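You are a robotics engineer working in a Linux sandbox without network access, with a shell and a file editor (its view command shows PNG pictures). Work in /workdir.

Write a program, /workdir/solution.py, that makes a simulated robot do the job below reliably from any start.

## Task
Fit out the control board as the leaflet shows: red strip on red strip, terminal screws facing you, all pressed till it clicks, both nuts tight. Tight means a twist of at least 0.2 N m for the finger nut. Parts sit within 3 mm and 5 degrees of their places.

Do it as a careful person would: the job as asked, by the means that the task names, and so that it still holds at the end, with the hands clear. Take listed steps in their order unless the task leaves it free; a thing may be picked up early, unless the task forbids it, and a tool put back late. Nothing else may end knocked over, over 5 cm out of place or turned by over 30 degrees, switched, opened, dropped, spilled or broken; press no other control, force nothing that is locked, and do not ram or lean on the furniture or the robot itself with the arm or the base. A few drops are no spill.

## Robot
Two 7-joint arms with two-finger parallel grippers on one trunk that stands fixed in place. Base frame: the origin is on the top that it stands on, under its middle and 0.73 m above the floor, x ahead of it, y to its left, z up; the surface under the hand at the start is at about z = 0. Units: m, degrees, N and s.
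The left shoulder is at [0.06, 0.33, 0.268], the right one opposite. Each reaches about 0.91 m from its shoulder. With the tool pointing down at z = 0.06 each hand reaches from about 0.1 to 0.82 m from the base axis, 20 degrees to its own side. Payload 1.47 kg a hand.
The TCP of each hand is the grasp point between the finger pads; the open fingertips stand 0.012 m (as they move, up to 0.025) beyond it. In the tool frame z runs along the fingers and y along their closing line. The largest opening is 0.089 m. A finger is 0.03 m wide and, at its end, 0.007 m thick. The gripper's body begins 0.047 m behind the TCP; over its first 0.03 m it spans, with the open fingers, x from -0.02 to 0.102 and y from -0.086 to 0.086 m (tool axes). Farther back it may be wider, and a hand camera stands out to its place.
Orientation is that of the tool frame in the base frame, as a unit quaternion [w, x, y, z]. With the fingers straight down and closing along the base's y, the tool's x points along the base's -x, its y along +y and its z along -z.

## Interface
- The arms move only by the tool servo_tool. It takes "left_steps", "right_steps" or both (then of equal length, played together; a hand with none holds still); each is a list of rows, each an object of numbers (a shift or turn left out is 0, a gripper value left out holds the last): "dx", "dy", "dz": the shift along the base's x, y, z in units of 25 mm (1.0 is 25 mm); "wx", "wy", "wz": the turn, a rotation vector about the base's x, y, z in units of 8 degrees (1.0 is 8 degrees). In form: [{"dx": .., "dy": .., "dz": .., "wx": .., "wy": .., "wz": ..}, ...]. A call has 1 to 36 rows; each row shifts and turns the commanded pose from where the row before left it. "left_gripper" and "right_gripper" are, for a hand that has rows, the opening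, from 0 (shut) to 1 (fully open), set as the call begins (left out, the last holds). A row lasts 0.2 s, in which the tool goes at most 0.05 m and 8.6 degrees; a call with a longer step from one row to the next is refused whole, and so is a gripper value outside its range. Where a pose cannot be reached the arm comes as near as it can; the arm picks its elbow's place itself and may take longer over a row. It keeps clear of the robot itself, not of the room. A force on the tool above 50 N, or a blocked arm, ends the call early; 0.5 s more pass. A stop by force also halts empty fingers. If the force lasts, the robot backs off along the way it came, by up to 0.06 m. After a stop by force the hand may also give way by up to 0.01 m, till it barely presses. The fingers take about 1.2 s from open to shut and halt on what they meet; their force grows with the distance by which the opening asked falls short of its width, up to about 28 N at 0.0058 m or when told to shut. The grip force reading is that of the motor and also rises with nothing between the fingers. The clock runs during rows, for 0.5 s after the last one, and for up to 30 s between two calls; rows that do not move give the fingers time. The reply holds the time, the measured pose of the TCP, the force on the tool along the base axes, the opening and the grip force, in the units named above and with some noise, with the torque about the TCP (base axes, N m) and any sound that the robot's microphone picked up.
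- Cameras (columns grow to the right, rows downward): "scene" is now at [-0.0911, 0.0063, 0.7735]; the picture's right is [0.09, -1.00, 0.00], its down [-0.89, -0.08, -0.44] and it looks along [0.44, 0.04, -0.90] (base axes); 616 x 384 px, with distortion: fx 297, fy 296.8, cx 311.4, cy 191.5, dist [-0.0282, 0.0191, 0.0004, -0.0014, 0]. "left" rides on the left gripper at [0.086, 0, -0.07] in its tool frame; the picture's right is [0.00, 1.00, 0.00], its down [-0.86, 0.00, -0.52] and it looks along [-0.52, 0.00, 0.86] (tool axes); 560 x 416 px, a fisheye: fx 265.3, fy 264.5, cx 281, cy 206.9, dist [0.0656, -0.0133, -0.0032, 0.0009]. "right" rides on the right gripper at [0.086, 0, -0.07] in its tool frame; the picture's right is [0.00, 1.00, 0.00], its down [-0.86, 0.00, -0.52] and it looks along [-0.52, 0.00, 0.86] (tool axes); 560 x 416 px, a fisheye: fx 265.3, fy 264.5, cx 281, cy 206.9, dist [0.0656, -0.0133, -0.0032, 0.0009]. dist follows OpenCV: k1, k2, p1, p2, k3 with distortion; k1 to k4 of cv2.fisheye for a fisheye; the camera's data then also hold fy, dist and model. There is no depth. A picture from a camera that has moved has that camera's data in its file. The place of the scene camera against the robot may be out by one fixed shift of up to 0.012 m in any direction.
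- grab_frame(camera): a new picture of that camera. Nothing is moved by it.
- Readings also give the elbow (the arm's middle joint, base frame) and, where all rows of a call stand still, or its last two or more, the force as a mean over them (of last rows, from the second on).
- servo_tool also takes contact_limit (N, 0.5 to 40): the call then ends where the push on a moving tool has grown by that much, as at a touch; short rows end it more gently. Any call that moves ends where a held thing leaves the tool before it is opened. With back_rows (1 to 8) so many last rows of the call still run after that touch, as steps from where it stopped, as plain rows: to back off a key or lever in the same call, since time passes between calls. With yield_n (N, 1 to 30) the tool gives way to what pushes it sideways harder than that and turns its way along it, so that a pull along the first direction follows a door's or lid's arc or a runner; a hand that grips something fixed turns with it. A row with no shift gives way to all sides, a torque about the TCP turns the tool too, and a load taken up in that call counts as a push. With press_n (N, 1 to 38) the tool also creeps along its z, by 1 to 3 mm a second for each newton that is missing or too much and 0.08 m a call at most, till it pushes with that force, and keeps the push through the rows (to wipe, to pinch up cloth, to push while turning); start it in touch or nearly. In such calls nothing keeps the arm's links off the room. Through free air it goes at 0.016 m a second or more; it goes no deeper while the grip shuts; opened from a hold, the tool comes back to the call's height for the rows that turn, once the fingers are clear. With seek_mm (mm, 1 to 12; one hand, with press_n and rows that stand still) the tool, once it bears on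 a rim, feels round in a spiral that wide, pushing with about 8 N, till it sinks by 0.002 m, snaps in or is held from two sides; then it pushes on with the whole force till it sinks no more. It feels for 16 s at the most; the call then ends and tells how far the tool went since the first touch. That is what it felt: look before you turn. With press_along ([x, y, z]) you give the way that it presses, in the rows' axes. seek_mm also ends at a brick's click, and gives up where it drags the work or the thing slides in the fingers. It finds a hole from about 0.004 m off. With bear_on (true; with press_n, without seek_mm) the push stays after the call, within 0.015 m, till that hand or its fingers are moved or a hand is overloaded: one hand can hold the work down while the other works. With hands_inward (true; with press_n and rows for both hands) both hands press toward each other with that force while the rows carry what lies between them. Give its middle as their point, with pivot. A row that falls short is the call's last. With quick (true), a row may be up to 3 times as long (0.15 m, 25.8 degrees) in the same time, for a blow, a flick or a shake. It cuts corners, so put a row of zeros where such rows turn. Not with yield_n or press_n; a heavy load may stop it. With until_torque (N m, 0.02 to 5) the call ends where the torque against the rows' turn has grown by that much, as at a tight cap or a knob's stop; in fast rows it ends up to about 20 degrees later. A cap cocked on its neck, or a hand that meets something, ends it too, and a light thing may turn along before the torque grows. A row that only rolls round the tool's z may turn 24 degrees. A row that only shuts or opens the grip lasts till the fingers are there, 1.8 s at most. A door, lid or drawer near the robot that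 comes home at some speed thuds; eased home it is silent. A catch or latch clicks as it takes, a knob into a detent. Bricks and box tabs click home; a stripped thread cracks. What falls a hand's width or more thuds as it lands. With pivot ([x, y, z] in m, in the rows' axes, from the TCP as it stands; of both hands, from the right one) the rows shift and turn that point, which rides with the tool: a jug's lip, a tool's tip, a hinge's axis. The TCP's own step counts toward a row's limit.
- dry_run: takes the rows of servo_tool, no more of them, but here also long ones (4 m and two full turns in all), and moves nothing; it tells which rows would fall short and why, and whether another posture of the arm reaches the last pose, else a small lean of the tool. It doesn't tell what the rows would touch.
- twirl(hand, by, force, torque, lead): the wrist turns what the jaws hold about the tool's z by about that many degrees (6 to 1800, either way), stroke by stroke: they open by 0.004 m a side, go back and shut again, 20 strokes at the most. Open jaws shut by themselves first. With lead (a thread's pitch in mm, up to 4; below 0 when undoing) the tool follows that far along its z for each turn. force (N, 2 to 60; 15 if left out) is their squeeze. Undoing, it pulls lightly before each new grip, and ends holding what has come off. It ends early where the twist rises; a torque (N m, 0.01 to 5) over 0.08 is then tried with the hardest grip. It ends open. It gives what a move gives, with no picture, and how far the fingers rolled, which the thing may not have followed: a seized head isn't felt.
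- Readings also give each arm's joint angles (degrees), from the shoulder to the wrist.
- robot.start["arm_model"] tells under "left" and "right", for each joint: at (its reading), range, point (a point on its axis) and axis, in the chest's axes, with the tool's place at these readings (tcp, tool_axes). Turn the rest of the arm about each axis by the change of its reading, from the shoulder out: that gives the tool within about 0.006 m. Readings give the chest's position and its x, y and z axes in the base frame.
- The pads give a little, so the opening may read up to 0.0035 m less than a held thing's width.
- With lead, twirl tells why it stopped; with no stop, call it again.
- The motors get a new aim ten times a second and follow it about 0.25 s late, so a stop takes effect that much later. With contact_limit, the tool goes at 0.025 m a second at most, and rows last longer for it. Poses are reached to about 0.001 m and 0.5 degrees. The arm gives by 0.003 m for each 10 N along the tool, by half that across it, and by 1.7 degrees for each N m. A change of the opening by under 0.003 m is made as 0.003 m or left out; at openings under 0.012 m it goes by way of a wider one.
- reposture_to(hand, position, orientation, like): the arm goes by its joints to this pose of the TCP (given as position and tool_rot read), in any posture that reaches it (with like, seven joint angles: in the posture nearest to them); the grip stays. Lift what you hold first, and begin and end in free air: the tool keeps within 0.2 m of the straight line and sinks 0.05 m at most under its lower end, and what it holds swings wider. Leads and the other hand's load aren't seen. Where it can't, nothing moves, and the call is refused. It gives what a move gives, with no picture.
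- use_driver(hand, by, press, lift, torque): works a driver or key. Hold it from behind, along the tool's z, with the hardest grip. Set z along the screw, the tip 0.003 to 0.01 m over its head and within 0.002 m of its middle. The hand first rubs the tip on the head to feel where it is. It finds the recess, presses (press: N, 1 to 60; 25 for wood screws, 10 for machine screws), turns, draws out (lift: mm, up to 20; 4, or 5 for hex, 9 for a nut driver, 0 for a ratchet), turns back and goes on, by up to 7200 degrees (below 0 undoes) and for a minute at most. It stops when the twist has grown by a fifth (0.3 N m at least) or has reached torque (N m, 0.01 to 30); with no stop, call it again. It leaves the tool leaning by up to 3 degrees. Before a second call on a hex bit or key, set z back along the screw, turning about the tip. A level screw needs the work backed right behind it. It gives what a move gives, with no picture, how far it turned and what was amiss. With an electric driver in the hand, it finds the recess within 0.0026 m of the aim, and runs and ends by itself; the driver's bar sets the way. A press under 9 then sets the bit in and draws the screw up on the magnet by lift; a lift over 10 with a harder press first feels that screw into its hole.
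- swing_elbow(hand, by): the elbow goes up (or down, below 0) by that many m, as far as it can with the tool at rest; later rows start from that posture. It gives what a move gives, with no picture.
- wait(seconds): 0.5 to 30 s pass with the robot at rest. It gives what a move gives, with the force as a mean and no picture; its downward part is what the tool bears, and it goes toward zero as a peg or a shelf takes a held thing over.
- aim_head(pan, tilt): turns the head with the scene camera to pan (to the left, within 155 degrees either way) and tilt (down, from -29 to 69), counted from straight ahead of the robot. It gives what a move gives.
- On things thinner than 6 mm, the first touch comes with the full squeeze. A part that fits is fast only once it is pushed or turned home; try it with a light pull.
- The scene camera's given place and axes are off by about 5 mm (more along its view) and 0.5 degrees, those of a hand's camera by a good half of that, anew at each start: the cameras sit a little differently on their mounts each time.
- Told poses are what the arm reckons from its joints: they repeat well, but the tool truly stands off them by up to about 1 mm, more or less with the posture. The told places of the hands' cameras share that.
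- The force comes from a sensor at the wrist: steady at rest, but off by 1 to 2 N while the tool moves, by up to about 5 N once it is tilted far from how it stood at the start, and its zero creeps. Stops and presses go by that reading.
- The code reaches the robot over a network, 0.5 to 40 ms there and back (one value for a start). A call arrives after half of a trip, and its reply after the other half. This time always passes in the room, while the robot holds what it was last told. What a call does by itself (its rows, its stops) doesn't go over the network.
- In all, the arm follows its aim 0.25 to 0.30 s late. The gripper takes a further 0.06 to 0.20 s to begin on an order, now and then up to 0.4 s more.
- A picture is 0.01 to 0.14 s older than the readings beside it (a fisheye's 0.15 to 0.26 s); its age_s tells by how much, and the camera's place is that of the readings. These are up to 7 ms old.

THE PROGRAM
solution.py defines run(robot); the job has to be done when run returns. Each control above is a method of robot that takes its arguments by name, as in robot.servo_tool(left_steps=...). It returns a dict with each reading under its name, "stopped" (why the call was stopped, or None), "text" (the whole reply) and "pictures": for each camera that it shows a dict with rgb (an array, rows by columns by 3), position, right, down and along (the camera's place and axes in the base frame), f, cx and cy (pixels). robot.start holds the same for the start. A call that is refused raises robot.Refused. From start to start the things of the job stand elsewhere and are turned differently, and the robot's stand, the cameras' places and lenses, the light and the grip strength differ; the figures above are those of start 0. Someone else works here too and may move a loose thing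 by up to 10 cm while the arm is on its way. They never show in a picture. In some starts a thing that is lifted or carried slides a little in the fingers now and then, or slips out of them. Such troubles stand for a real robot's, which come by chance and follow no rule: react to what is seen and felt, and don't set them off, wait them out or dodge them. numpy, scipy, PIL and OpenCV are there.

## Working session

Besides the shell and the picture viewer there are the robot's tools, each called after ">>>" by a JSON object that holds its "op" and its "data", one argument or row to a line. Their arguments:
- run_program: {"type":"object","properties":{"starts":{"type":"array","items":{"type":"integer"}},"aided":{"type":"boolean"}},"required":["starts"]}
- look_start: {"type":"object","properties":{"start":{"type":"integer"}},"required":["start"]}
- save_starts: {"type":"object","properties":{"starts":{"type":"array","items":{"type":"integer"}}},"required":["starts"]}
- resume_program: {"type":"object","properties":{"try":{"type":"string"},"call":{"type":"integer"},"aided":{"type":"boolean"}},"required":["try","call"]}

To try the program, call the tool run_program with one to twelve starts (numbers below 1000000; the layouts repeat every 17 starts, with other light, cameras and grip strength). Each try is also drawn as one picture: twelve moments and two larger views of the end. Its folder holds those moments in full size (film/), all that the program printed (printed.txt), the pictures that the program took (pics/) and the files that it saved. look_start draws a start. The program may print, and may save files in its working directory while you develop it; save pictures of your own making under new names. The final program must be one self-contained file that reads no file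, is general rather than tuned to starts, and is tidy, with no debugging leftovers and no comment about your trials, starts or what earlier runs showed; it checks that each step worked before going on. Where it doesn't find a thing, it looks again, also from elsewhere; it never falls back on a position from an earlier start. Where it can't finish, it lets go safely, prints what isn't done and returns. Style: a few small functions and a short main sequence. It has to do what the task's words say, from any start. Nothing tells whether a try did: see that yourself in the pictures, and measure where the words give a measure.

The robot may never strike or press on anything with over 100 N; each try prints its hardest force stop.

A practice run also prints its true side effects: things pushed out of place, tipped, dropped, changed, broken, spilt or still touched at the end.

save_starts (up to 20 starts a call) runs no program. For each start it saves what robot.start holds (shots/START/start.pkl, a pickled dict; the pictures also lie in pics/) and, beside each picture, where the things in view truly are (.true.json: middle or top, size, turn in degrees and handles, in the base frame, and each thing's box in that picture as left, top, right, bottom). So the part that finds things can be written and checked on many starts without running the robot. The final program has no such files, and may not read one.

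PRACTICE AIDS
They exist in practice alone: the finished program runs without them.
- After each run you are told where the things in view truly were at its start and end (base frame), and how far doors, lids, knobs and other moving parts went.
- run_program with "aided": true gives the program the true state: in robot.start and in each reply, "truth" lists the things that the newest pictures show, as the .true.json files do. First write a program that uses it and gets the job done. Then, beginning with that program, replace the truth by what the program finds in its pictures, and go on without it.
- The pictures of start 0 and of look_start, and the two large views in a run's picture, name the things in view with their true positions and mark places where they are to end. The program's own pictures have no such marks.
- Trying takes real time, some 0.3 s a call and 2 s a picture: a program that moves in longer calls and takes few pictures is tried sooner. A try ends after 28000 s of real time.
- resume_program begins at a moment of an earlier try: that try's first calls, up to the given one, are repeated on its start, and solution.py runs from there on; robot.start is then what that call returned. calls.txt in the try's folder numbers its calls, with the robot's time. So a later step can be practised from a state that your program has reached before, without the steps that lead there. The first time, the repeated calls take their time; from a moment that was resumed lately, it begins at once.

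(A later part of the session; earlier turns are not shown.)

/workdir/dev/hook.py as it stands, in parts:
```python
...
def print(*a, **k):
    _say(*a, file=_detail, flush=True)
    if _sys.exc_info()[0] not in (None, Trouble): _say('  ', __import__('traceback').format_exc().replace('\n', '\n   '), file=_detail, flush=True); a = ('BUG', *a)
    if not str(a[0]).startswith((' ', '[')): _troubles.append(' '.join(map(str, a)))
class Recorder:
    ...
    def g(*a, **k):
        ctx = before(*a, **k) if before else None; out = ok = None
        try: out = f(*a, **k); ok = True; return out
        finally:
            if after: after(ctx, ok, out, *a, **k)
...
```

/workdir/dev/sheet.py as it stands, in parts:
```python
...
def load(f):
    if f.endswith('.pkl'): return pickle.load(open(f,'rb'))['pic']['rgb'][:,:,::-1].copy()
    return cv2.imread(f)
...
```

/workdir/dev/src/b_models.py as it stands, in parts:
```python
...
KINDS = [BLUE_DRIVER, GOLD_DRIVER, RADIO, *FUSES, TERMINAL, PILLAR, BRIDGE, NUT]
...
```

```bash
cd /workdir/dev; export OMP_NUM_THREADS=1 OPENBLAS_NUM_THREADS=1; sleep 330; cat > t_id2.py <<'E'
from lib import *
D=[x for f in 'ab' for x in pickle.load(open(f'/workdir/v/id_{f}.pkl','rb'))]; print(len(D))
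for k in KINDS:
    S=[x for x in D if x['g'] and x['g'][0][0]==k.name]
    T=[x for x in S if x['truth']==k.name]; F=[x for x in S if x['truth']!=k.name]
    a=np.array([(x['g'][0][3],x['g'][0][2],x['g'][0][2]-(x['g'][1][2] if len(x['g'])>1 else 0)) for x in T])
    print(k.name,len(T),'match',np.percentile(a[:,0],[0,5,50]).round(2),'score',np.percentile(a[:,1],[0,5,50]).round(),'margin',np.percentile(a[:,2],[0,10,25,50]).round(),'ok',sum(x['ok'] is True for x in T))
    for x in F: print('    FALSE',x['run'],x['st'],x['n'],x['want'],x['truth'],(x['pt']*1000).round(),[(g[0][:5],round(g[2]),round(float(g[3]),2),round(g[4])) for g in x['g'][:2]])
    for x in T:
        if x['ok'] is False: print('    POSE',x['run'],x['st'],x['n'],[(round(g[2]),g[1][:3,2].round(1),g[1][:3,0].round(1)) for g in x['g'][:2]],x['T']['yaw'])
print('none:',[(x['run'],x['st'],x['n'],x['truth']) for x in D if not x['g'] and x['truth']],sum(not x['g'] for x in D))
E
python t_id2.py
```

```text
440
blue driver 85 match [0.55 0.57 0.68] score [253. 325. 450.] margin [17. 33. 40. 47.] ok 0
    FALSE 20 9 277 blue driver radio module [464.  70.   7.] [('blue ', 227, 0.5, 101), ('blue ', 190, 0.42, 104)]
    POSE 20 7 77 [(496, array([ 1. ,  0. , -0.2]), array([ 0., -1., -0.])), (460, array([ 1. ,  0. , -0.2]), array([-0.,  1.,  0.]))] 2.0
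    POSE 20 7 115 [(366, array([ 0.6, -0.8, -0.2]), array([-0.8, -0.6,  0. ])), (318, array([ 0.6, -0.8, -0.2]), array([-0.1,  0.1, -1. ]))] -55.0
    POSE 20 7 159 [(403, array([ 0.3, -0.9, -0.2]), array([-1. , -0.3,  0. ])), (347, array([ 0.3, -0.9, -0.2]), array([1. , 0.3, 0. ]))] -73.0
    POSE 20 7 175 [(451, array([ 0.3, -0.9, -0.2]), array([-1. , -0.3,  0. ])), (416, array([ 0.3, -0.9, -0.2]), array([ 1. ,  0.3, -0. ]))] -73.0
    POSE 20 13 75 [(570, array([-0.5, -0.8, -0.2]), array([-0.8,  0.5, -0. ])), (526, array([-0.5, -0.8, -0.2]), array([ 0.8, -0.5,  0. ]))] -123.0
    POSE 20 13 131 [(332, array([-0.8, -0.6, -0.2]), array([-0.6,  0.8,  0. ])), (242, array([-0.8, -0.5, -0.2]), array([ 0.5, -0.8, -0. ]))] -144.0
    POSE 20 13 173 [(390, array([ 0.9,  0.3, -0.2]), array([ 0.3, -1. ,  0. ])), (345, array([ 0.9,  0.3, -0.2]), array([-0.3,  1. , -0. ]))] 17.0
    POSE 20 13 221 [(401, array([-0.9, -0.4, -0.2]), array([-0.4,  0.9,  0. ])), (383, array([-0.9, -0.4, -0.2]), array([-0.4,  0.9,  0. ]))] -153.0
    POSE 20 14 78 [(324, array([ 0.3, -0.9, -0.2]), array([-1. , -0.3, -0. ])), (280, array([ 0.3, -0.9, -0.2]), array([1. , 0.3, 0. ]))] -74.0
    POSE 20 14 139 [(532, array([-0.6, -0.8, -0.2]), array([-0.8,  0.6,  0. ])), (492, array([-0.6, -0.8, -0.2]), array([ 0.8, -0.6, -0. ]))] -124.0
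    POSE 20 14 263 [(334, array([ 0.6,  0.7, -0.2]), array([ 0.8, -0.7,  0. ])), (289, array([ 0.7,  0.7, -0.2]), array([-0.7,  0.7, -0. ]))] 49.0
    POSE 20 14 305 [(362, array([-0.5, -0.8, -0.2]), array([-0.9,  0.5,  0. ])), (313, array([-0.5, -0.8, -0.2]), array([-0.9,  0.5,  0. ]))] -119.0
    POSE 20 6 78 [(487, array([ 0.1,  1. , -0.2]), array([ 1. , -0.1, -0. ])), (438, array([ 0.1,  1. , -0.2]), array([-1. ,  0.1,  0. ]))] 83.0
    POSE 20 6 118 [(481, array([ 0.9,  0.3, -0.2]), array([ 0.3, -1. , -0. ])), (451, array([ 0.9,  0.3, -0.2]), array([-0.3,  1. ,  0. ]))] 18.0
    POSE 20 6 162 [(494, array([-0. , -1. , -0.2]), array([-1.,  0., -0.])), (445, array([-0. , -1. , -0.2]), array([ 1., -0.,  0.]))] -91.0
    POSE 20 6 316 [(385, array([-0.7, -0.7, -0.2]), array([-0.7,  0.7, -0. ])), (323, array([-0.7, -0.7, -0.2]), array([ 0.7, -0.7,  0. ]))] -133.0
    POSE 18 0 79 [(450, array([-0.4,  0.9, -0.2]), array([0.9, 0.4, 0. ])), (387, array([-0.4,  0.9, -0.2]), array([0.9, 0.4, 0. ]))] 111.0
    POSE 18 0 131 [(361, array([ 1. ,  0.2, -0.2]), array([ 0.2, -1. , -0. ])), (291, array([ 1. ,  0.2, -0.2]), array([ 0.2, -1. ,  0. ]))] 14.0
    POSE 18 0 172 [(566, array([ 0.5,  0.8, -0.2]), array([ 0.9, -0.5,  0. ])), (531, array([ 0.5,  0.8, -0.2]), array([-0.9,  0.5,  0. ]))] 58.0
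    POSE 18 0 210 [(394, array([ 0.2, -1. , -0.2]), array([-1. , -0.2,  0. ])), (349, array([ 0.2, -1. , -0.2]), array([ 1. ,  0.2, -0. ]))] -76.0
    POSE 18 1 75 [(481, array([-0.7, -0.7, -0.2]), array([-0.7,  0.7, -0. ])), (427, array([-0.7, -0.7, -0.2]), array([ 0.7, -0.7,  0. ]))] -134.0
    POSE 18 1 119 [(579, array([ 0.2,  1. , -0.2]), array([ 1. , -0.2,  0. ])), (533, array([ 0.2,  1. , -0.2]), array([-1. ,  0.2, -0. ]))] 79.0
    POSE 18 1 154 [(467, array([-0.5,  0.8, -0.2]), array([ 0.8,  0.5, -0. ])), (420, array([-0.5,  0.8, -0.2]), array([ 0.8,  0.5, -0. ]))] 123.0
    POSE 18 1 190 [(491, array([-0.6, -0.7, -0.2]), array([-0.8,  0.6, -0. ])), (434, array([-0.6, -0.7, -0.2]), array([ 0.8, -0.6,  0. ]))] -131.0
    POSE 18 2 75 [(677, array([-1. , -0.2, -0.2]), array([-0.2,  1. ,  0. ])), (620, array([-1. , -0.2, -0.2]), array([ 0.2, -1. , -0. ]))] -168.0
    POSE 18 2 115 [(509, array([ 1. ,  0.1, -0.2]), array([ 0.1, -1. ,  0. ])), (470, array([ 1. ,  0.1, -0.2]), array([-0.1,  1. , -0. ]))] 3.0
    POSE 18 2 172 [(426, array([ 0.8, -0.6, -0.2]), array([-0.6, -0.8, -0. ])), (382, array([ 0.8, -0.6, -0.2]), array([0.6, 0.8, 0. ]))] -38.0
    POSE 18 2 223 [(381, array([-1. ,  0.1, -0.2]), array([0.1, 1. , 0. ])), (340, array([-1. ,  0.1, -0.2]), array([0.1, 1. , 0. ]))] 176.0
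    POSE 20 9 77 [(572, array([ 0.3,  0.9, -0.2]), array([ 1. , -0.3,  0. ])), (516, array([ 0.3,  0.9, -0.2]), array([-1. ,  0.3, -0. ]))] 73.0
    POSE 20 9 127 [(463, array([ 0.3,  0.9, -0.2]), array([ 1. , -0.3, -0. ])), (406, array([ 0.3,  0.9, -0.2]), array([-1. ,  0.3,  0. ]))] 74.0
    POSE 20 9 166 [(533, array([ 0.4,  0.9, -0.2]), array([ 0.9, -0.4,  0. ])), (497, array([ 0.4,  0.9, -0.2]), array([-0.9,  0.4, -0. ]))] 68.0
    POSE 20 9 236 [(349, array([-1. , -0.2, -0.2]), array([-0.2,  1. , -0. ])), (308, array([-1. , -0.2, -0.2]), array([-0.2,  1. , -0. ]))] -169.0
    POSE 20 10 75 [(438, array([-1. , -0.1, -0.2]), array([-0.1,  1. ,  0. ])), (368, array([-1. , -0.1, -0.2]), array([ 0.1, -1. , -0. ]))] -178.0
    POSE 20 10 147 [(424, array([ 0.9,  0.3, -0.2]), array([ 0.3, -0.9, -0. ])), (368, array([ 0.9,  0.3, -0.2]), array([-0.3,  0.9,  0. ]))] 19.0
    POSE 20 10 227 [(360, array([-0.7, -0.7, -0.2]), array([-0.7,  0.7,  0. ])), (334, array([-0.7, -0.7, -0.2]), array([-0.7,  0.7,  0. ]))] -137.0
    POSE 20 10 267 [(464, array([-1. , -0.2, -0.2]), array([-0.2,  1. , -0. ])), (399, array([-1. , -0.2, -0.2]), array([ 0.2, -1. ,  0. ]))] -166.0
    POSE 20 11 74 [(381, array([-1. ,  0.1, -0.2]), array([0., 1., 0.])), (360, array([-1. ,  0.1, -0.2]), array([0., 1., 0.]))] 177.0
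    POSE 20 11 121 [(414, array([ 0.3, -0.9, -0.2]), array([-1. , -0.3, -0. ])), (368, array([ 0.3, -0.9, -0.2]), array([1. , 0.3, 0. ]))] -74.0
    POSE 20 11 197 [(456, array([ 0.8, -0.6, -0.2]), array([-0.6, -0.8, -0. ])), (415, array([ 0.8, -0.6, -0.2]), array([0.6, 0.8, 0. ]))] -38.0
    POSE 20 11 237 [(487, array([ 1. , -0.2, -0.2]), array([-0.2, -1. , -0. ])), (445, array([ 1. , -0.2, -0.2]), array([0.2, 1. , 0. ]))] -11.0
    POSE 20 12 78 [(672, array([ 0. ,  1. , -0.2]), array([ 1., -0., -0.])), (595, array([ 0. ,  1. , -0.2]), array([-1.,  0.,  0.]))] 89.0
    POSE 20 12 119 [(322, array([ 0.7,  0.7, -0.2]), array([ 0.7, -0.7,  0. ])), (260, array([ 0.7,  0.7, -0.2]), array([-0.7,  0.7, -0. ]))] 44.0
    POSE 20 12 195 [(581, array([ 0.7, -0.7, -0.2]), array([-0.7, -0.7,  0. ])), (540, array([ 0.7, -0.7, -0.2]), array([ 0.7,  0.7, -0. ]))] -43.0
    POSE 20 12 260 [(275, array([-0. , -1. , -0.2]), array([-1.,  0.,  0.])), (199, array([-0. , -1. , -0.2]), array([ 1., -0., -0.]))] -93.0
    POSE 18 3 78 [(553, array([-0.9,  0.5, -0.2]), array([ 0.5,  0.9, -0. ])), (509, array([-0.9,  0.5, -0.2]), array([-0.5, -0.9,  0. ]))] 151.0
    POSE 18 3 124 [(500, array([ 0.4, -0.9, -0.2]), array([-0.9, -0.4, -0. ])), (447, array([ 0.4, -0.9, -0.2]), array([0.9, 0.4, 0. ]))] -66.0
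    POSE 18 3 215 [(331, array([ 1. ,  0.2, -0.2]), array([ 0.2, -1. , -0. ])), (283, array([ 1. ,  0.2, -0.2]), array([-0.2,  1. ,  0. ]))] 10.0
    POSE 18 3 277 [(450, array([ 0.1,  1. , -0.2]), array([ 1. , -0.2, -0. ])), (402, array([ 0.2,  1. , -0.2]), array([-1. ,  0.2,  0. ]))] 81.0
    POSE 18 4 78 [(436, array([ 0. , -1. , -0.2]), array([-1., -0.,  0.])), (356, array([ 0. , -1. , -0.2]), array([ 1.,  0., -0.]))] -89.0
    POSE 18 4 114 [(478, array([-0.6, -0.8, -0.2]), array([-0.8,  0.6, -0. ])), (421, array([-0.6, -0.8, -0.2]), array([ 0.8, -0.6,  0. ]))] -128.0
    POSE 18 4 129 [(399, array([-0.6, -0.8, -0.2]), array([-0.8,  0.6,  0. ])), (362, array([-0.6, -0.8, -0.2]), array([-0.8,  0.6,  0. ]))] -128.0
    POSE 18 4 178 [(394, array([ 0. , -1. , -0.2]), array([-1., -0.,  0.])), (343, array([ 0. , -1. , -0.2]), array([-1., -0.,  0.]))] -88.0
    POSE 18 4 213 [(478, array([-0.2,  1. , -0.2]), array([1. , 0.2, 0. ])), (410, array([-0.2,  1. , -0.2]), array([-1. , -0.2,  0. ]))] 103.0
    POSE 18 5 76 [(478, array([-0.8, -0.6, -0.2]), array([-0.6,  0.8,  0. ])), (428, array([-0.8, -0.6, -0.2]), array([ 0.6, -0.8, -0. ]))] -143.0
    POSE 18 5 120 [(398, array([-1. , -0.2, -0.2]), array([-0.2,  1. , -0. ])), (364, array([-1. , -0.2, -0.2]), array([-0.2,  1. , -0. ]))] -171.0
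    POSE 18 5 169 [(391, array([ 0.8, -0.6, -0.2]), array([-0.6, -0.8, -0. ])), (354, array([ 0.8, -0.6, -0.2]), array([0.6, 0.8, 0. ]))] -38.0
    POSE 18 5 184 [(419, array([ 0.8, -0.6, -0.2]), array([-0.6, -0.8, -0. ])), (378, array([ 0.8, -0.6, -0.2]), array([0.6, 0.8, 0. ]))] -38.0
    POSE 18 5 259 [(398, array([ 0.9, -0.3, -0.2]), array([-0.3, -1. ,  0. ])), (358, array([ 0.9, -0.3, -0.2]), array([0.3, 1. , 0. ]))] -17.0
    POSE 18 5 271 [(370, array([ 0.9, -0.3, -0.2]), array([-0.3, -1. , -0. ])), (321, array([ 0.9, -0.3, -0.2]), array([0.3, 1. , 0. ]))] -17.0
gold driver 37 match [0.56 0.58 0.64] score [229. 299. 443.] margin [15. 27. 35. 46.] ok 0
    POSE 20 7 354 [(527, array([ 0.2,  1. , -0.2]), array([ 1. , -0.2,  0. ])), (478, array([ 0.2,  1. , -0.2]), array([-1. ,  0.2, -0. ]))] 79.0
    POSE 20 7 411 [(321, array([-1. , -0.1, -0.2]), array([-0.1,  1. ,  0. ])), (243, array([-1. , -0.1, -0.2]), array([ 0.1, -1. ,  0. ]))] -173.0
    POSE 20 13 262 [(262, array([-1. ,  0.1, -0.2]), array([0.1, 1. , 0. ])), (220, array([-1. ,  0.1, -0.2]), array([-0.1, -1. , -0. ]))] 175.0
    POSE 20 13 306 [(343, array([-0.8, -0.6, -0.2]), array([-0.6,  0.8,  0. ])), (278, array([-0.8, -0.6, -0.2]), array([ 0.6, -0.8,  0. ]))] -146.0
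    POSE 20 14 342 [(314, array([ 0.6, -0.8, -0.2]), array([-0.8, -0.6,  0. ])), (260, array([ 0.6, -0.8, -0.2]), array([ 0.8,  0.6, -0. ]))] -50.0
    POSE 20 14 415 [(362, array([-0.5, -0.8, -0.2]), array([-0.9,  0.5,  0. ])), (313, array([-0.5, -0.8, -0.2]), array([ 0.9, -0.5, -0. ]))] -120.0
    POSE 20 6 375 [(468, array([-0.9, -0.4, -0.2]), array([-0.4,  0.9,  0. ])), (410, array([-0.9, -0.4, -0.2]), array([ 0.4, -0.9, -0. ]))] -154.0
    POSE 20 6 458 [(602, array([-1. ,  0.1, -0.2]), array([0.1, 1. , 0. ])), (567, array([-1. ,  0.1, -0.2]), array([-0.1, -1. , -0. ]))] 175.0
    POSE 18 0 249 [(618, array([ 0.5,  0.8, -0.2]), array([ 0.9, -0.5,  0. ])), (591, array([ 0.5,  0.8, -0.2]), array([-0.9,  0.5, -0. ]))] 57.0
    POSE 18 0 302 [(492, array([ 0.2, -1. , -0.2]), array([-1. , -0.2,  0. ])), (460, array([ 0.2, -1. , -0.2]), array([ 1. ,  0.2, -0. ]))] -76.0
    POSE 18 1 226 [(622, array([ 0.7,  0.7, -0.2]), array([ 0.7, -0.7,  0. ])), (592, array([ 0.7,  0.7, -0.2]), array([-0.7,  0.7, -0. ]))] 43.0
    POSE 18 1 272 [(487, array([ 0.4,  0.9, -0.2]), array([ 0.9, -0.4, -0. ])), (432, array([ 0.4,  0.9, -0.2]), array([-0.9,  0.4,  0. ]))] 64.0
    POSE 18 2 261 [(437, array([-0.7,  0.6, -0.2]), array([0.7, 0.8, 0. ])), (354, array([-0.7,  0.6, -0.2]), array([-0.7, -0.8, -0. ]))] 139.0
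    POSE 18 2 300 [(314, array([-0.9,  0.4, -0.2]), array([0.4, 0.9, 0. ])), (243, array([-0.9,  0.4, -0.2]), array([-0.4, -0.9,  0. ]))] 156.0
    POSE 20 10 314 [(527, array([ 1. , -0.1, -0.2]), array([-0.1, -1. , -0.1])), (481, array([ 1. , -0.1, -0.2]), array([0.1, 1. , 0. ]))] -1.0
    POSE 20 10 373 [(443, array([ 0.8, -0.5, -0.2]), array([-0.5, -0.8, -0. ])), (398, array([ 0.8, -0.5, -0.2]), array([0.5, 0.8, 0. ]))] -34.0
    POSE 20 11 356 [(458, array([-0.8,  0.6, -0.2]), array([ 0.6,  0.8, -0. ])), (289, array([-0.8,  0.5, -0.2]), array([-0.6, -0.8,  0. ]))] 142.0
    POSE 20 11 399 [(460, array([-0.7,  0.7, -0.2]), array([ 0.7,  0.7, -0. ])), (417, array([-0.7,  0.7, -0.2]), array([-0.7, -0.7,  0. ]))] 134.0
    POSE 20 12 408 [(316, array([ 0.6,  0.8, -0.2]), array([ 0.8, -0.6, -0. ])), (281, array([ 0.6,  0.8, -0.2]), array([-0.8,  0.6,  0. ]))] 50.0
    POSE 20 12 450 [(229, array([-0.8,  0.5, -0.2]), array([0.5, 0.8, 0. ])), (166, array([-0., -0., -1.]), array([ 0.5,  0.8, -0. ]))] 147.0
    POSE 18 3 319 [(512, array([ 0.9, -0.4, -0.2]), array([-0.4, -0.9,  0. ])), (477, array([ 0.9, -0.4, -0.2]), array([ 0.4,  0.9, -0. ]))] -23.0
    POSE 18 3 378 [(420, array([-1. ,  0.1, -0.2]), array([ 0.1,  1. , -0. ])), (362, array([-1. ,  0.1, -0.2]), array([-0.1, -1. ,  0. ]))] 174.0
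    POSE 18 4 259 [(308, array([-1. ,  0.1, -0.2]), array([0.2, 1. , 0. ])), (277, array([-1. ,  0.2, -0.1]), array([-0.2, -1. , -0. ]))] 172.0
    POSE 18 4 328 [(422, array([ 0.6, -0.8, -0.2]), array([-0.8, -0.6,  0. ])), (367, array([ 0.6, -0.8, -0.2]), array([ 0.8,  0.6, -0. ]))] -51.0
    POSE 18 5 392 [(345, array([-0.8,  0.5, -0.2]), array([ 0.6,  0.8, -0. ])), (300, array([-0.8,  0.5, -0.2]), array([-0.5, -0.8,  0. ]))] 146.0
    POSE 18 5 430 [(311, array([-0.5, -0.9, -0.2]), array([-0.9,  0.5,  0. ])), (259, array([-0.5, -0.9, -0.2]), array([ 0.9, -0.5, -0. ]))] -119.0
radio module 27 match [0.58 0.6  0.72] score [264. 367. 491.] margin [ 33. 158. 210. 252.] ok 19
    FALSE 20 7 451 radio module None [ 32. 562.   7.] [('radio', 133, 0.59, 74), ('radio', 130, 0.57, 72)]
    FALSE 18 2 369 radio module None [ 40. 279.   7.] [('radio', 103, 0.47, 6), ('radio', 102, 0.35, 47)]
    FALSE 18 2 372 radio module None [ 40. 282.   7.] [('radio', 105, 0.47, 7), ('radio', 88, 0.46, 14)]
    FALSE 18 2 375 radio module None [ 40. 283.   7.] [('radio', 105, 0.35, 63), ('radio', 102, 0.48, 3)]
    FALSE 18 2 378 radio module None [ 40. 283.   7.] [('radio', 105, 0.48, 6), ('radio', 85, 0.46, 9)]
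    FALSE 18 2 381 radio module None [ 40. 283.   7.] [('radio', 108, 0.49, 7), ('radio', 99, 0.36, 57)]
    FALSE 18 2 384 radio module None [ 40. 283.   7.] [('radio', 105, 0.47, 8), ('radio', 84, 0.43, 11)]
    FALSE 18 2 387 radio module None [ 40. 283.   7.] [('radio', 104, 0.49, 7), ('radio', 93, 0.35, 41)]
    FALSE 18 2 390 radio module None [ 40. 283.   7.] [('radio', 107, 0.47, 8), ('radio', 89, 0.42, 17)]
    FALSE 18 3 443 radio module None [ 38. 287.   7.] [('radio', 137, 0.51, 52), ('radio', 115, 0.42, 27)]
    FALSE 18 3 448 radio module None [ 40. 278.   7.] [('radio', 99, 0.5, 6), ('radio', 94, 0.45, 23)]
    FALSE 18 3 451 radio module None [ 40. 282.   7.] [('radio', 104, 0.48, 7), ('radio', 94, 0.54, 10)]
    FALSE 18 3 454 radio module None [ 41. 283.   7.] [('radio', 100, 0.5, 5), ('radio', 98, 0.39, 54)]
    FALSE 18 3 457 radio module None [ 41. 283.   7.] [('radio', 95, 0.41, 42), ('radio', 93, 0.51, 2)]
    FALSE 18 3 460 radio module None [ 41. 283.   7.] [('radio', 99, 0.39, 43), ('radio', 97, 0.5, 2)]
    FALSE 18 3 463 radio module None [ 41. 283.   7.] [('radio', 96, 0.5, 2), ('radio', 93, 0.39, 48)]
    FALSE 18 3 466 radio module None [ 41. 283.   7.] [('radio', 95, 0.39, 49), ('radio', 94, 0.5, 0)]
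    POSE 20 10 410 [(264, array([-0.,  0.,  1.]), array([ 0.2,  1. , -0. ])), (231, array([-0. , -0.1,  1. ]), array([-0.3, -1. , -0.1]))] 78.0
10 A fuse 36 match [0.7  0.75 0.86] score [335. 361. 477.] margin [ 51.  85. 111. 153.] ok 23
15 A fuse 44 match [0.65 0.78 0.87] score [383. 420. 482.] margin [ 64. 108. 133. 159.] ok 36
20 A fuse 34 match [0.57 0.71 0.8 ] score [291. 348. 503.] margin [ 54.  89. 109. 200.] ok 20
    POSE 20 14 407 [(619, array([ 0.8, -0.6, -0. ]), array([0.6, 0.8, 0. ])), (556, array([-0.8,  0.6,  0. ]), array([-0.6, -0.8,  0. ]))] -34.0
    POSE 20 14 706 [(522, array([ 0.8, -0.6, -0.1]), array([ 0.6,  0.8, -0. ])), (447, array([-0.8,  0.6,  0. ]), array([-0.6, -0.8,  0. ]))] -34.0
terminal block 45 match [0.74 0.76 0.83] score [309. 368. 469.] margin [ 1. 11. 21. 25.] ok 27
    FALSE 20 11 667 terminal block None [ 295. -211.    7.] [('termi', 378, 0.8, 154), ('termi', 377, 0.8, 152)]
    POSE 18 1 686 [(406, array([-0., -1., -0.]), array([ 1., -0.,  0.])), (404, array([-0., -1., -0.]), array([ 0., -0.,  1.]))] -1.0
pillar 23 match [0.68 0.69 0.78] score [356. 365. 453.] margin [140. 178. 196. 233.] ok 18
    FALSE 20 12 710 20 A fuse 20 A fuse [286. 183.   7.] [('pilla', 128, 0.39, 15), ('pilla', 127, 0.38, 15)]
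fan bridge 9 match [0.81 0.82 0.86] score [ 8650.  9113. 11112.] margin [ 8650.  9576.  9943. 11112.] ok 9
finger nut 3 match [0.76 0.76 0.8 ] score [439. 439. 442.] margin [ 6. 10. 15. 24.] ok 2
    FALSE 20 7 1014 finger nut None [125. 232.   7.] [('finge', 697, 0.84, 396), ('finge', 566, 0.85, 260)]
    FALSE 20 7 1031 finger nut None [265. 149.   7.] [('finge', 535, 0.84, 235), ('finge', 431, 0.85, 133)]
    FALSE 20 13 218 blue driver None [339. -27.   7.] [('finge', 547, 0.89, 186), ('finge', 502, 0.88, 146)]
    FALSE 20 13 1078 finger nut None [339. -26.   7.] [('finge', 746, 0.79, 442), ('finge', 703, 0.81, 394)]
    FALSE 20 13 1106 finger nut None [255.  97.   7.] [('finge', 460, 0.79, 224), ('finge', 385, 0.8, 149)]
    FALSE 20 14 520 radio module radio module [ 280. -255.    7.] [('finge', 127, 0.48, 29), ('blue ', 125, 0.38, 58)]
    FALSE 20 14 1098 finger nut None [193. 105.   7.] [('finge', 600, 0.81, 281), ('finge', 554, 0.8, 240)]
    FALSE 20 14 1126 finger nut None [406. 350.   7.] [('finge', 503, 0.79, 188), ('finge', 444, 0.78, 138)]
    FALSE 20 6 1233 finger nut None [140.  78.   7.] [('finge', 492, 0.78, 197), ('finge', 473, 0.79, 174)]
    FALSE 20 6 1263 finger nut None [181. 203.   7.] [('finge', 488, 0.77, 234), ('finge', 392, 0.75, 149)]
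    FALSE 20 6 1283 finger nut None [180. 202.   7.] [('finge', 479, 0.77, 233), ('finge', 392, 0.77, 146)]
    FALSE 20 6 1304 finger nut None [180. 201.   7.] [('finge', 515, 0.79, 252), ('finge', 404, 0.77, 155)]
    FALSE 20 6 1354 finger nut None [180. 204.   7.] [('finge', 512, 0.81, 235), ('finge', 410, 0.83, 133)]
    FALSE 20 6 1371 finger nut None [179. 201.   7.] [('finge', 544, 0.83, 233), ('finge', 476, 0.83, 166)]
    FALSE 20 6 1391 finger nut None [180. 201.   7.] [('finge', 520, 0.81, 250), ('finge', 421, 0.82, 150)]
    FALSE 20 6 1410 finger nut None [180. 201.   7.] [('finge', 498, 0.78, 244), ('finge', 404, 0.78, 151)]
    FALSE 20 6 1461 finger nut None [181. 203.   7.] [('finge', 546, 0.83, 250), ('finge', 467, 0.84, 169)]
    FALSE 20 6 1476 finger nut None [180. 201.   7.] [('finge', 492, 0.79, 241), ('finge', 412, 0.79, 162)]
    FALSE 20 6 1498 finger nut None [181. 201.   7.] [('finge', 353, 0.75, 224), ('finge', 344, 0.77, 204)]
    FALSE 20 6 1516 finger nut None [180. 201.   7.] [('finge', 528, 0.82, 252), ('finge', 431, 0.8, 168)]
    FALSE 20 6 1568 finger nut None [180. 203.   7.] [('finge', 490, 0.77, 238), ('finge', 389, 0.76, 147)]
    FALSE 20 6 1583 finger nut None [280. 195.   7.] [('finge', 506, 0.8, 247), ('finge', 417, 0.8, 162)]
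    FALSE 18 0 935 finger nut None [397. 344.   7.] [('finge', 397, 0.78, 150), ('finge', 344, 0.76, 100)]
    FALSE 18 0 961 finger nut None [466. 425.   7.] [('finge', 448, 0.82, 153), ('finge', 418, 0.84, 114)]
    FALSE 18 0 1026 finger nut None [336.  92.   7.] [('finge', 223, 0.62, 190), ('finge', 222, 0.61, 189)]
    FALSE 18 0 1066 finger nut None [337.  95.   7.] [('finge', 102, 0.8, 45), ('finge', 102, 0.81, 44)]
    FALSE 18 0 1109 finger nut None [333.  90.   7.] [('finge', 146, 0.79, 68), ('finge', 146, 0.84, 70)]
    FALSE 18 0 1152 finger nut None [334.  90.   7.] [('finge', 159, 0.79, 84), ('finge', 159, 0.86, 83)]
    FALSE 18 0 1195 finger nut None [336.  94.   7.] [('finge', 99, 0.76, 36), ('finge', 82, 0.71, 37)]
    FALSE 18 0 1236 finger nut None [331.  93.   7.] [('finge', 324, 0.65, 283)]
    FALSE 18 0 1245 finger nut None [  76. -386.    7.] [('finge', 173, 0.4, 32), ('finge', 167, 0.36, 73)]
    FALSE 18 0 1248 finger nut None [  80. -378.    7.] [('finge', 218, 0.42, 78), ('finge', 194, 0.38, 56)]
    FALSE 18 1 922 finger nut None [121. 217.   7.] [('finge', 484, 0.82, 202), ('finge', 388, 0.81, 104)]
    FALSE 18 1 931 finger nut None [123. 216.   7.] [('finge', 490, 0.82, 212), ('finge', 402, 0.82, 125)]
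    FALSE 18 1 952 finger nut None [123. 216.   7.] [('finge', 425, 0.85, 194), ('finge', 400, 0.87, 158)]
    FALSE 18 1 968 finger nut None [122. 215.   7.] [('finge', 431, 0.84, 197), ('finge', 405, 0.86, 160)]
    FALSE 18 1 989 finger nut None [265. 240.   7.] [('finge', 475, 0.81, 139), ('finge', 454, 0.8, 123)]
    FALSE 18 1 1056 finger nut None [180. 318.   7.] [('finge', 432, 0.75, 144), ('finge', 389, 0.76, 104)]
    FALSE 18 1 1074 finger nut None [280. 209.   7.] [('finge', 493, 0.83, 215), ('finge', 406, 0.82, 129)]
    FALSE 18 1 1144 finger nut None [337.  46.   7.] [('finge', 269, 0.71, 143), ('finge', 265, 0.71, 141)]
    FALSE 18 1 1184 finger nut None [337.  46.   7.] [('finge', 226, 0.84, 144), ('finge', 220, 0.84, 145)]
    FALSE 18 1 1221 finger nut None [339.  44.   7.] [('finge', 123, 0.81, 62), ('finge', 109, 0.79, 60)]
    FALSE 18 1 1261 finger nut None [338.  48.   7.] [('finge', 201, 0.86, 140), ('finge', 197, 0.84, 137)]
    FALSE 20 9 324 blue driver None [ 99. 209.   7.] [('finge', 182, 0.42, 58), ('blue ', 127, 0.35, 28)]
    FALSE 20 9 364 blue driver None [250. 185.   7.] [('finge', 504, 0.8, 215), ('finge', 423, 0.79, 137)]
    FALSE 20 9 367 blue driver None [521. 272.   7.] [('finge', 467, 0.83, 114), ('finge', 448, 0.82, 99)]
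    FALSE 20 9 378 blue driver None [ 75. 132.   7.] [('finge', 238, 0.43, 31), ('finge', 227, 0.45, 14)]
    FALSE 20 10 144 blue driver None [245. 273.   7.] [('finge', 505, 0.8, 177), ('finge', 462, 0.78, 143)]
    FALSE 20 11 950 finger nut None [382. 349.   7.] [('finge', 473, 0.75, 165), ('finge', 420, 0.75, 117)]
    FALSE 20 11 980 finger nut None [583. 356.   7.] [('finge', 448, 0.77, 156), ('finge', 429, 0.76, 138)]
    FALSE 20 12 1099 finger nut None [465. 154.   7.] [('finge', 475, 0.86, 180), ('finge', 407, 0.87, 109)]
    FALSE 20 12 1114 finger nut None [266.  31.   7.] [('finge', 447, 0.78, 204), ('finge', 371, 0.77, 128)]
    FALSE 18 5 1024 finger nut None [348. 165.   7.] [('finge', 530, 0.78, 203), ('finge', 506, 0.77, 184)]
    FALSE 18 5 1047 finger nut None [546. 212.   7.] [('finge', 404, 0.85, 152), ('finge', 387, 0.87, 124)]
    FALSE 18 5 1067 finger nut None [280. 135.   7.] [('finge', 470, 0.79, 223), ('finge', 390, 0.8, 141)]
none: [] 22
```

```bash
cd /workdir/dev; ls; wc -l src/*; cat mk.sh; cat hook.py
```

```text
base.py
base2.py
board.json
boardposes.pkl
cal0.pkl
cal0left.pkl
cal0right.pkl
calls.py
cam.py
corr.pkl
corr0.npy
corr0left.npy
corr0right.npy
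e1.py
e2.py
e3.py
e4.py
ed.py
f_board.py
f_board2.py
f_cal.py
f_parts.py
gs.py
h.py
hook.py
kin.py
lib.py
mk.sh
mv.py
old
refusals.py
selfc.py
sheet.py
short.py
slides.py
src
stops.py
t1.py
t2.py
t3.py
t_a.py
t_b.py
t_ba.py
t_c.py
t_d.py
t_dry.py
t_dry2.py
t_dry3.py
t_dry4.py
t_dry5.py
t_e.py
t_f.py
t_fin.py
t_fing.py
t_g.py
t_h.py
t_ho.py
t_i.py
t_id.py
t_id2.py
t_j.py
t_k.py
t_kin.py
t_l.py
t_lay.py
t_m.py
t_m2.py
t_n.py
t_nut.py
t_o.py
t_p.py
t_q.py
t_r.py
t_s.py
t_sc.py
t_term.py
t_top.py
t_w.py
tr.sh
why.py
x1.py
x2.py
x3.py
x4.py
x5.py
x6.py
x7.py
x8.py
  136 src/a_geom.py
  199 src/b_models.py
  261 src/c_view.py
  392 src/d_arm.py
  195 src/e_bench.py
  137 src/f_find.py
  141 src/g_plan.py
  208 src/h_handle.py
  151 src/i_fit.py
   57 src/j_main.py
 1877 total
#!/bin/bash
# usage: mk.sh [extra dev files]
cd /workdir/dev; cat src/*.py "$@" > ../solution.py


# ======== development hook (not part of the final program)
import pickle as _pk, time as _tm, sys as _sys, io as _io, zlib as _zl
np.set_printoptions(precision=3, suppress=True, linewidth=200)
cv2.setNumThreads(1)
_say, _detail, _troubles = print, open('detail.txt', 'w'), []
def print(*a, **k):
    _say(*a, file=_detail, flush=True)
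    if _sys.exc_info()[0] not in (None, Trouble): _say('  ', __import__('traceback').format_exc().replace('\n', '\n   '), file=_detail, flush=True); a = ('BUG', *a)
    if not str(a[0]).startswith((' ', '[')): _troubles.append(' '.join(map(str, a)))
class Recorder:
    def __init__(self, robot):
        self.r, self.Refused, self.start = robot, robot.Refused, robot.start
        self.f = open('log.pkl', 'wb'); self.t0 = _tm.time(); self.truth = robot.start.get('truth'); self.tag = ''; self.things = {}; self.n = 0
        self.put('start', {}, robot.start)
    def put(self, name, args, reply):
        fr = _sys._getframe(2); stack = []
        while fr and len(stack) < 12:
            stack.append(fr.f_code.co_name); fr = fr.f_back
        reply = dict(reply)
        reply['pictures'] = {k: {**p, 'rgb': cv2.imencode('.png', np.asarray(p['rgb']))[1]} for k, p in (reply.get('pictures') or {}).items()}
        _pk.dump(dict(name=name, args=args, reply=reply, real=_tm.time() - self.t0, cpu=_tm.process_time(), stack=stack, tag=self.tag, n=self.n), self.f); self.f.flush()
    def note(self, what, **data):
        _pk.dump(dict(name='note', what=what, data=data, tag=self.tag, n=self.n), self.f); self.f.flush()
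    def __getattr__(self, name):
        def call(**args):
            self.n += 1
            try: reply = getattr(self.r, name)(**args)
            except self.Refused as e:
                self.put(name, args, dict(refused=str(e))); raise
            if reply.get('truth') is not None: self.truth = reply['truth']
            self.put(name, args, reply); return reply
        return call
_NAMED = {**{k.name: k for k in KINDS}, **{k.name + '.s': k.shape for k in KINDS}, 'BOARD': BOARD, 'TRAY': TRAY}
def _name(o): return next(k for k, v in _NAMED.items() if v is o)
def checkpoint(bench, label):
    t = bench.terrain; rec = bench.link.robot
    d = dict(board=bench.board, fitted=[(_name(s), p) for s, p in bench.fitted], scenery=[(_name(s), p) for s, p in bench.scenery], visited=bench.visited,
             parts=[(p.kind.name, p.pose) for p in bench.parts], misses=bench.misses, strange=t.strange > 0, loose=t.loose, n=rec.n,
             rng=bench.chance.bit_generator.state, aims=[a.aim for a in bench.arms], lying=[a.lying for a in bench.arms], arms=[(a.eye, a.load and (a.load[0].name, a.load[1])) for a in bench.arms], readings={k: v for k, v in bench.link.readings.items() if k not in ('pictures',)})
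    if getattr(bench, '_saved', None) is not bench.views:
        bench._saved, bench._vf = bench.views, f'views_{rec.n}.pkl'
        open(bench._vf, 'wb').write(_zl.compress(_pk.dumps([{**v.__dict__, 'rgb': v.rgb.astype(np.float16)} for v in bench.views]), 1))
    d['views'] = bench._vf
    open(f'cp_{label}.pkl', 'wb').write(_zl.compress(_pk.dumps(d), 1))
    print(f'[{label}] call {rec.n} t={bench.link.readings["time_s"]:.0f} real={_tm.time() - rec.t0:.0f} cpu={_tm.process_time():.0f}', flush=True)
def restore(bench, folder, label, readings=False):
    d = _pk.loads(_zl.decompress(open(f'{folder}/cp_{label}.pkl', 'rb').read()))
    bench.board, bench.visited, bench.misses = d['board'], d['visited'], d['misses']
    bench.fitted, bench.scenery = ([(_NAMED[s], p) for s, p in d[k]] for k in ('fitted', 'scenery'))
    bench.parts = [Part(_NAMED[k], p) for k, p in d['parts']]
    bench.redraw(); bench.terrain.set_strange(d['strange']); bench.terrain.loose = d['loose']
    for a, (eye, load) in zip(bench.arms, d['arms']): a.eye, a.load = eye, load and (_NAMED[load[0]], load[1])
    bench.views = []
    for v in _pk.loads(_zl.decompress(open(f'{folder}/{d["views"]}', 'rb').read())):
        w = View.__new__(View); w.__dict__.update(v); w.rgb = w.rgb.astype(np.float32); bench.views.append(w)
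    if readings: bench.link.readings = d['readings']
    return d
def _sheet(name, patches, *scenes):
    rows = []
    for scene in ((), *scenes):
        row = []
        for P in patches:
            k = max(1, 300 // P.size); im = np.clip(cv2.resize(P.rgb * (.5 + .5 * P.usable[..., None]).astype(np.float32), None, fx=k, fy=k, interpolation=cv2.INTER_CUBIC), 0, 255)
            im = (255 * (im / 255) ** .7).astype(np.uint8)[:, :, ::-1].copy()
            if scene:
                t = P.render(scene, k)[0]; e = (t != np.roll(t, 1, 0)) | (t != np.roll(t, 1, 1)); im[e] = im[e] * .4 + np.array([255, 255, 0]) * .6
            row.append(cv2.resize(im, (300, 300), interpolation=cv2.INTER_AREA))
        rows.append(np.hstack(row))
    cv2.imwrite(name, np.hstack(rows), [cv2.IMWRITE_JPEG_QUALITY, 90])
_gauge = gauge
def gauge(holder, views, *a, **k):
    before = holder.load[1]; rec = holder.link.robot
    rec.note('gauge', side=holder.side, kind=holder.load[0].name, grip=before, hands=[(x.tool, x.opening) for x in (holder, holder.other)], eyes={x.side: x.eye for x in (holder, holder.other)})
    try: return _gauge(holder, views, *a, **k)
    finally:
        if holder.load:
            kind, grip = holder.load; c = pose(place=carry(before, kind.shape.middle))
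            print('   gauge', rec.n, holder.side, offset(c, grip @ inv(before) @ c).round(1))
            _sheet(f'g_{rec.n:04d}.jpg', [Patch(v, holder.held.middle, kind.shape.radius * 1.8, past_fingers=False) for v in views], [holder.held.item, holder.fingers, holder.other.fingers])
_take = take
def take(bench, arm, hold, part):
    print('   take', bench.link.robot.n, part.kind.name, (part.middle / MM).round(), arm.side, hold.purpose, 'pitch', round(math.degrees(math.asin(hold.tool[2, 0]))), flush=True)
    return _take(bench, arm, hold, part)
_study = study
def study(bench, point, kind):
    views, g = _study(bench, point, kind)
    print('   study', bench.link.robot.n, kind.name, (point / MM).round(), 'views', len(views), [(p.kind.name[:6], round(p.score), round(float(p.match), 2)) for p in g[:3]])
    return views, g
_drag = drag
def drag(bench, arm, hold, part):
    print('   drag', bench.link.robot.n, part.kind.name, (part.middle / MM).round(), arm.side)
    return _drag(bench, arm, hold, part)
def _wrap(name, before=None, after=None):
    f = globals()[name]
    def g(*a, **k):
        ctx = before(*a, **k) if before else None; out = ok = None
        try: out = f(*a, **k); ok = True; return out
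        finally:
            if after: after(ctx, ok, out, *a, **k)
    globals()[name] = g
def _st(arm, seat):
    d = (arm.held.pose - seat)[:3, 3] / MM
    return f'{d.round(1)} tool{(arm.tool[:3, :2].T @ d).round(1)} F{arm.reading("ft_force").round(0)} o{arm.opening / MM:.1f}'
_wrap('enter', lambda arm, *a: arm.link.robot.n, lambda n, ok, out, arm, seat, *a: print('   enter', n, arm.side, 'ok' if ok else 'FAIL', 'pecks', (arm.link.robot.n - n + 1) // 3, _st(arm, seat), flush=True))
def _fin(n, ok, out, arm, seat): print('   finish', n, 'ok' if ok else 'FAIL', 'calls', arm.link.robot.n - n, arm.load and _st(arm, seat), flush=True)
for _n in ('press_home', 'slide_home', 'screw_home'):
    _old = globals()[_n]; _wrap(_n, lambda arm, *a: arm.link.robot.n, _fin)
    for _s in LEAFLET:
        if _s.finish is _old: _s.finish = globals()[_n]
_last = {}
def _keep(ctx, ok, out, *a, **k): _last['search'] = out and out[0][:2]; _last['patch'] = a[0]
_wrap('search', None, _keep)
def _tb(b, ok, out, bench, arm, point):
    rec = bench.link.robot; rec.note('board', pose=bench.board, side=arm.side, load=arm.load and (arm.load[0].name, arm.load[1]), eye=arm.eye)
    at = pose(b[:3, :3], point); print('   track', rec.n, offset(at, bench.board @ inv(b) @ at)[[0, 1, 5]].round(1), 'match', round(_last['search'][1], 2), flush=True)
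_wrap('track_board', lambda bench, *a: bench.board, _tb)
def _cp(bench, task, step=None): step and checkpoint(bench, f's{next(i for i, s in enumerate(LEAFLET) if s is step)}')
_wrap('persist', _cp)
def _prep(ctx, ok, out, bench): bench.link.robot.note('prepared', board=bench.board, eyes={a.side: a.eye for a in bench.arms})
_wrap('prepare', None, _prep)
_run = run
def run(robot):
    robot = Recorder(robot)
    try: _run(robot)
    finally:
        _say(len(_troubles), 'troubles;', _troubles and _troubles[-1][:150], 'calls', robot.n, 'real', round(_tm.time() - robot.t0), 'cpu', round(_tm.process_time()), 'MB', __import__('resource').getrusage(0).ru_maxrss // 1024)
        print('[END] calls', robot.n, 'real', round(_tm.time() - robot.t0), 'cpu', round(_tm.process_time()))
```

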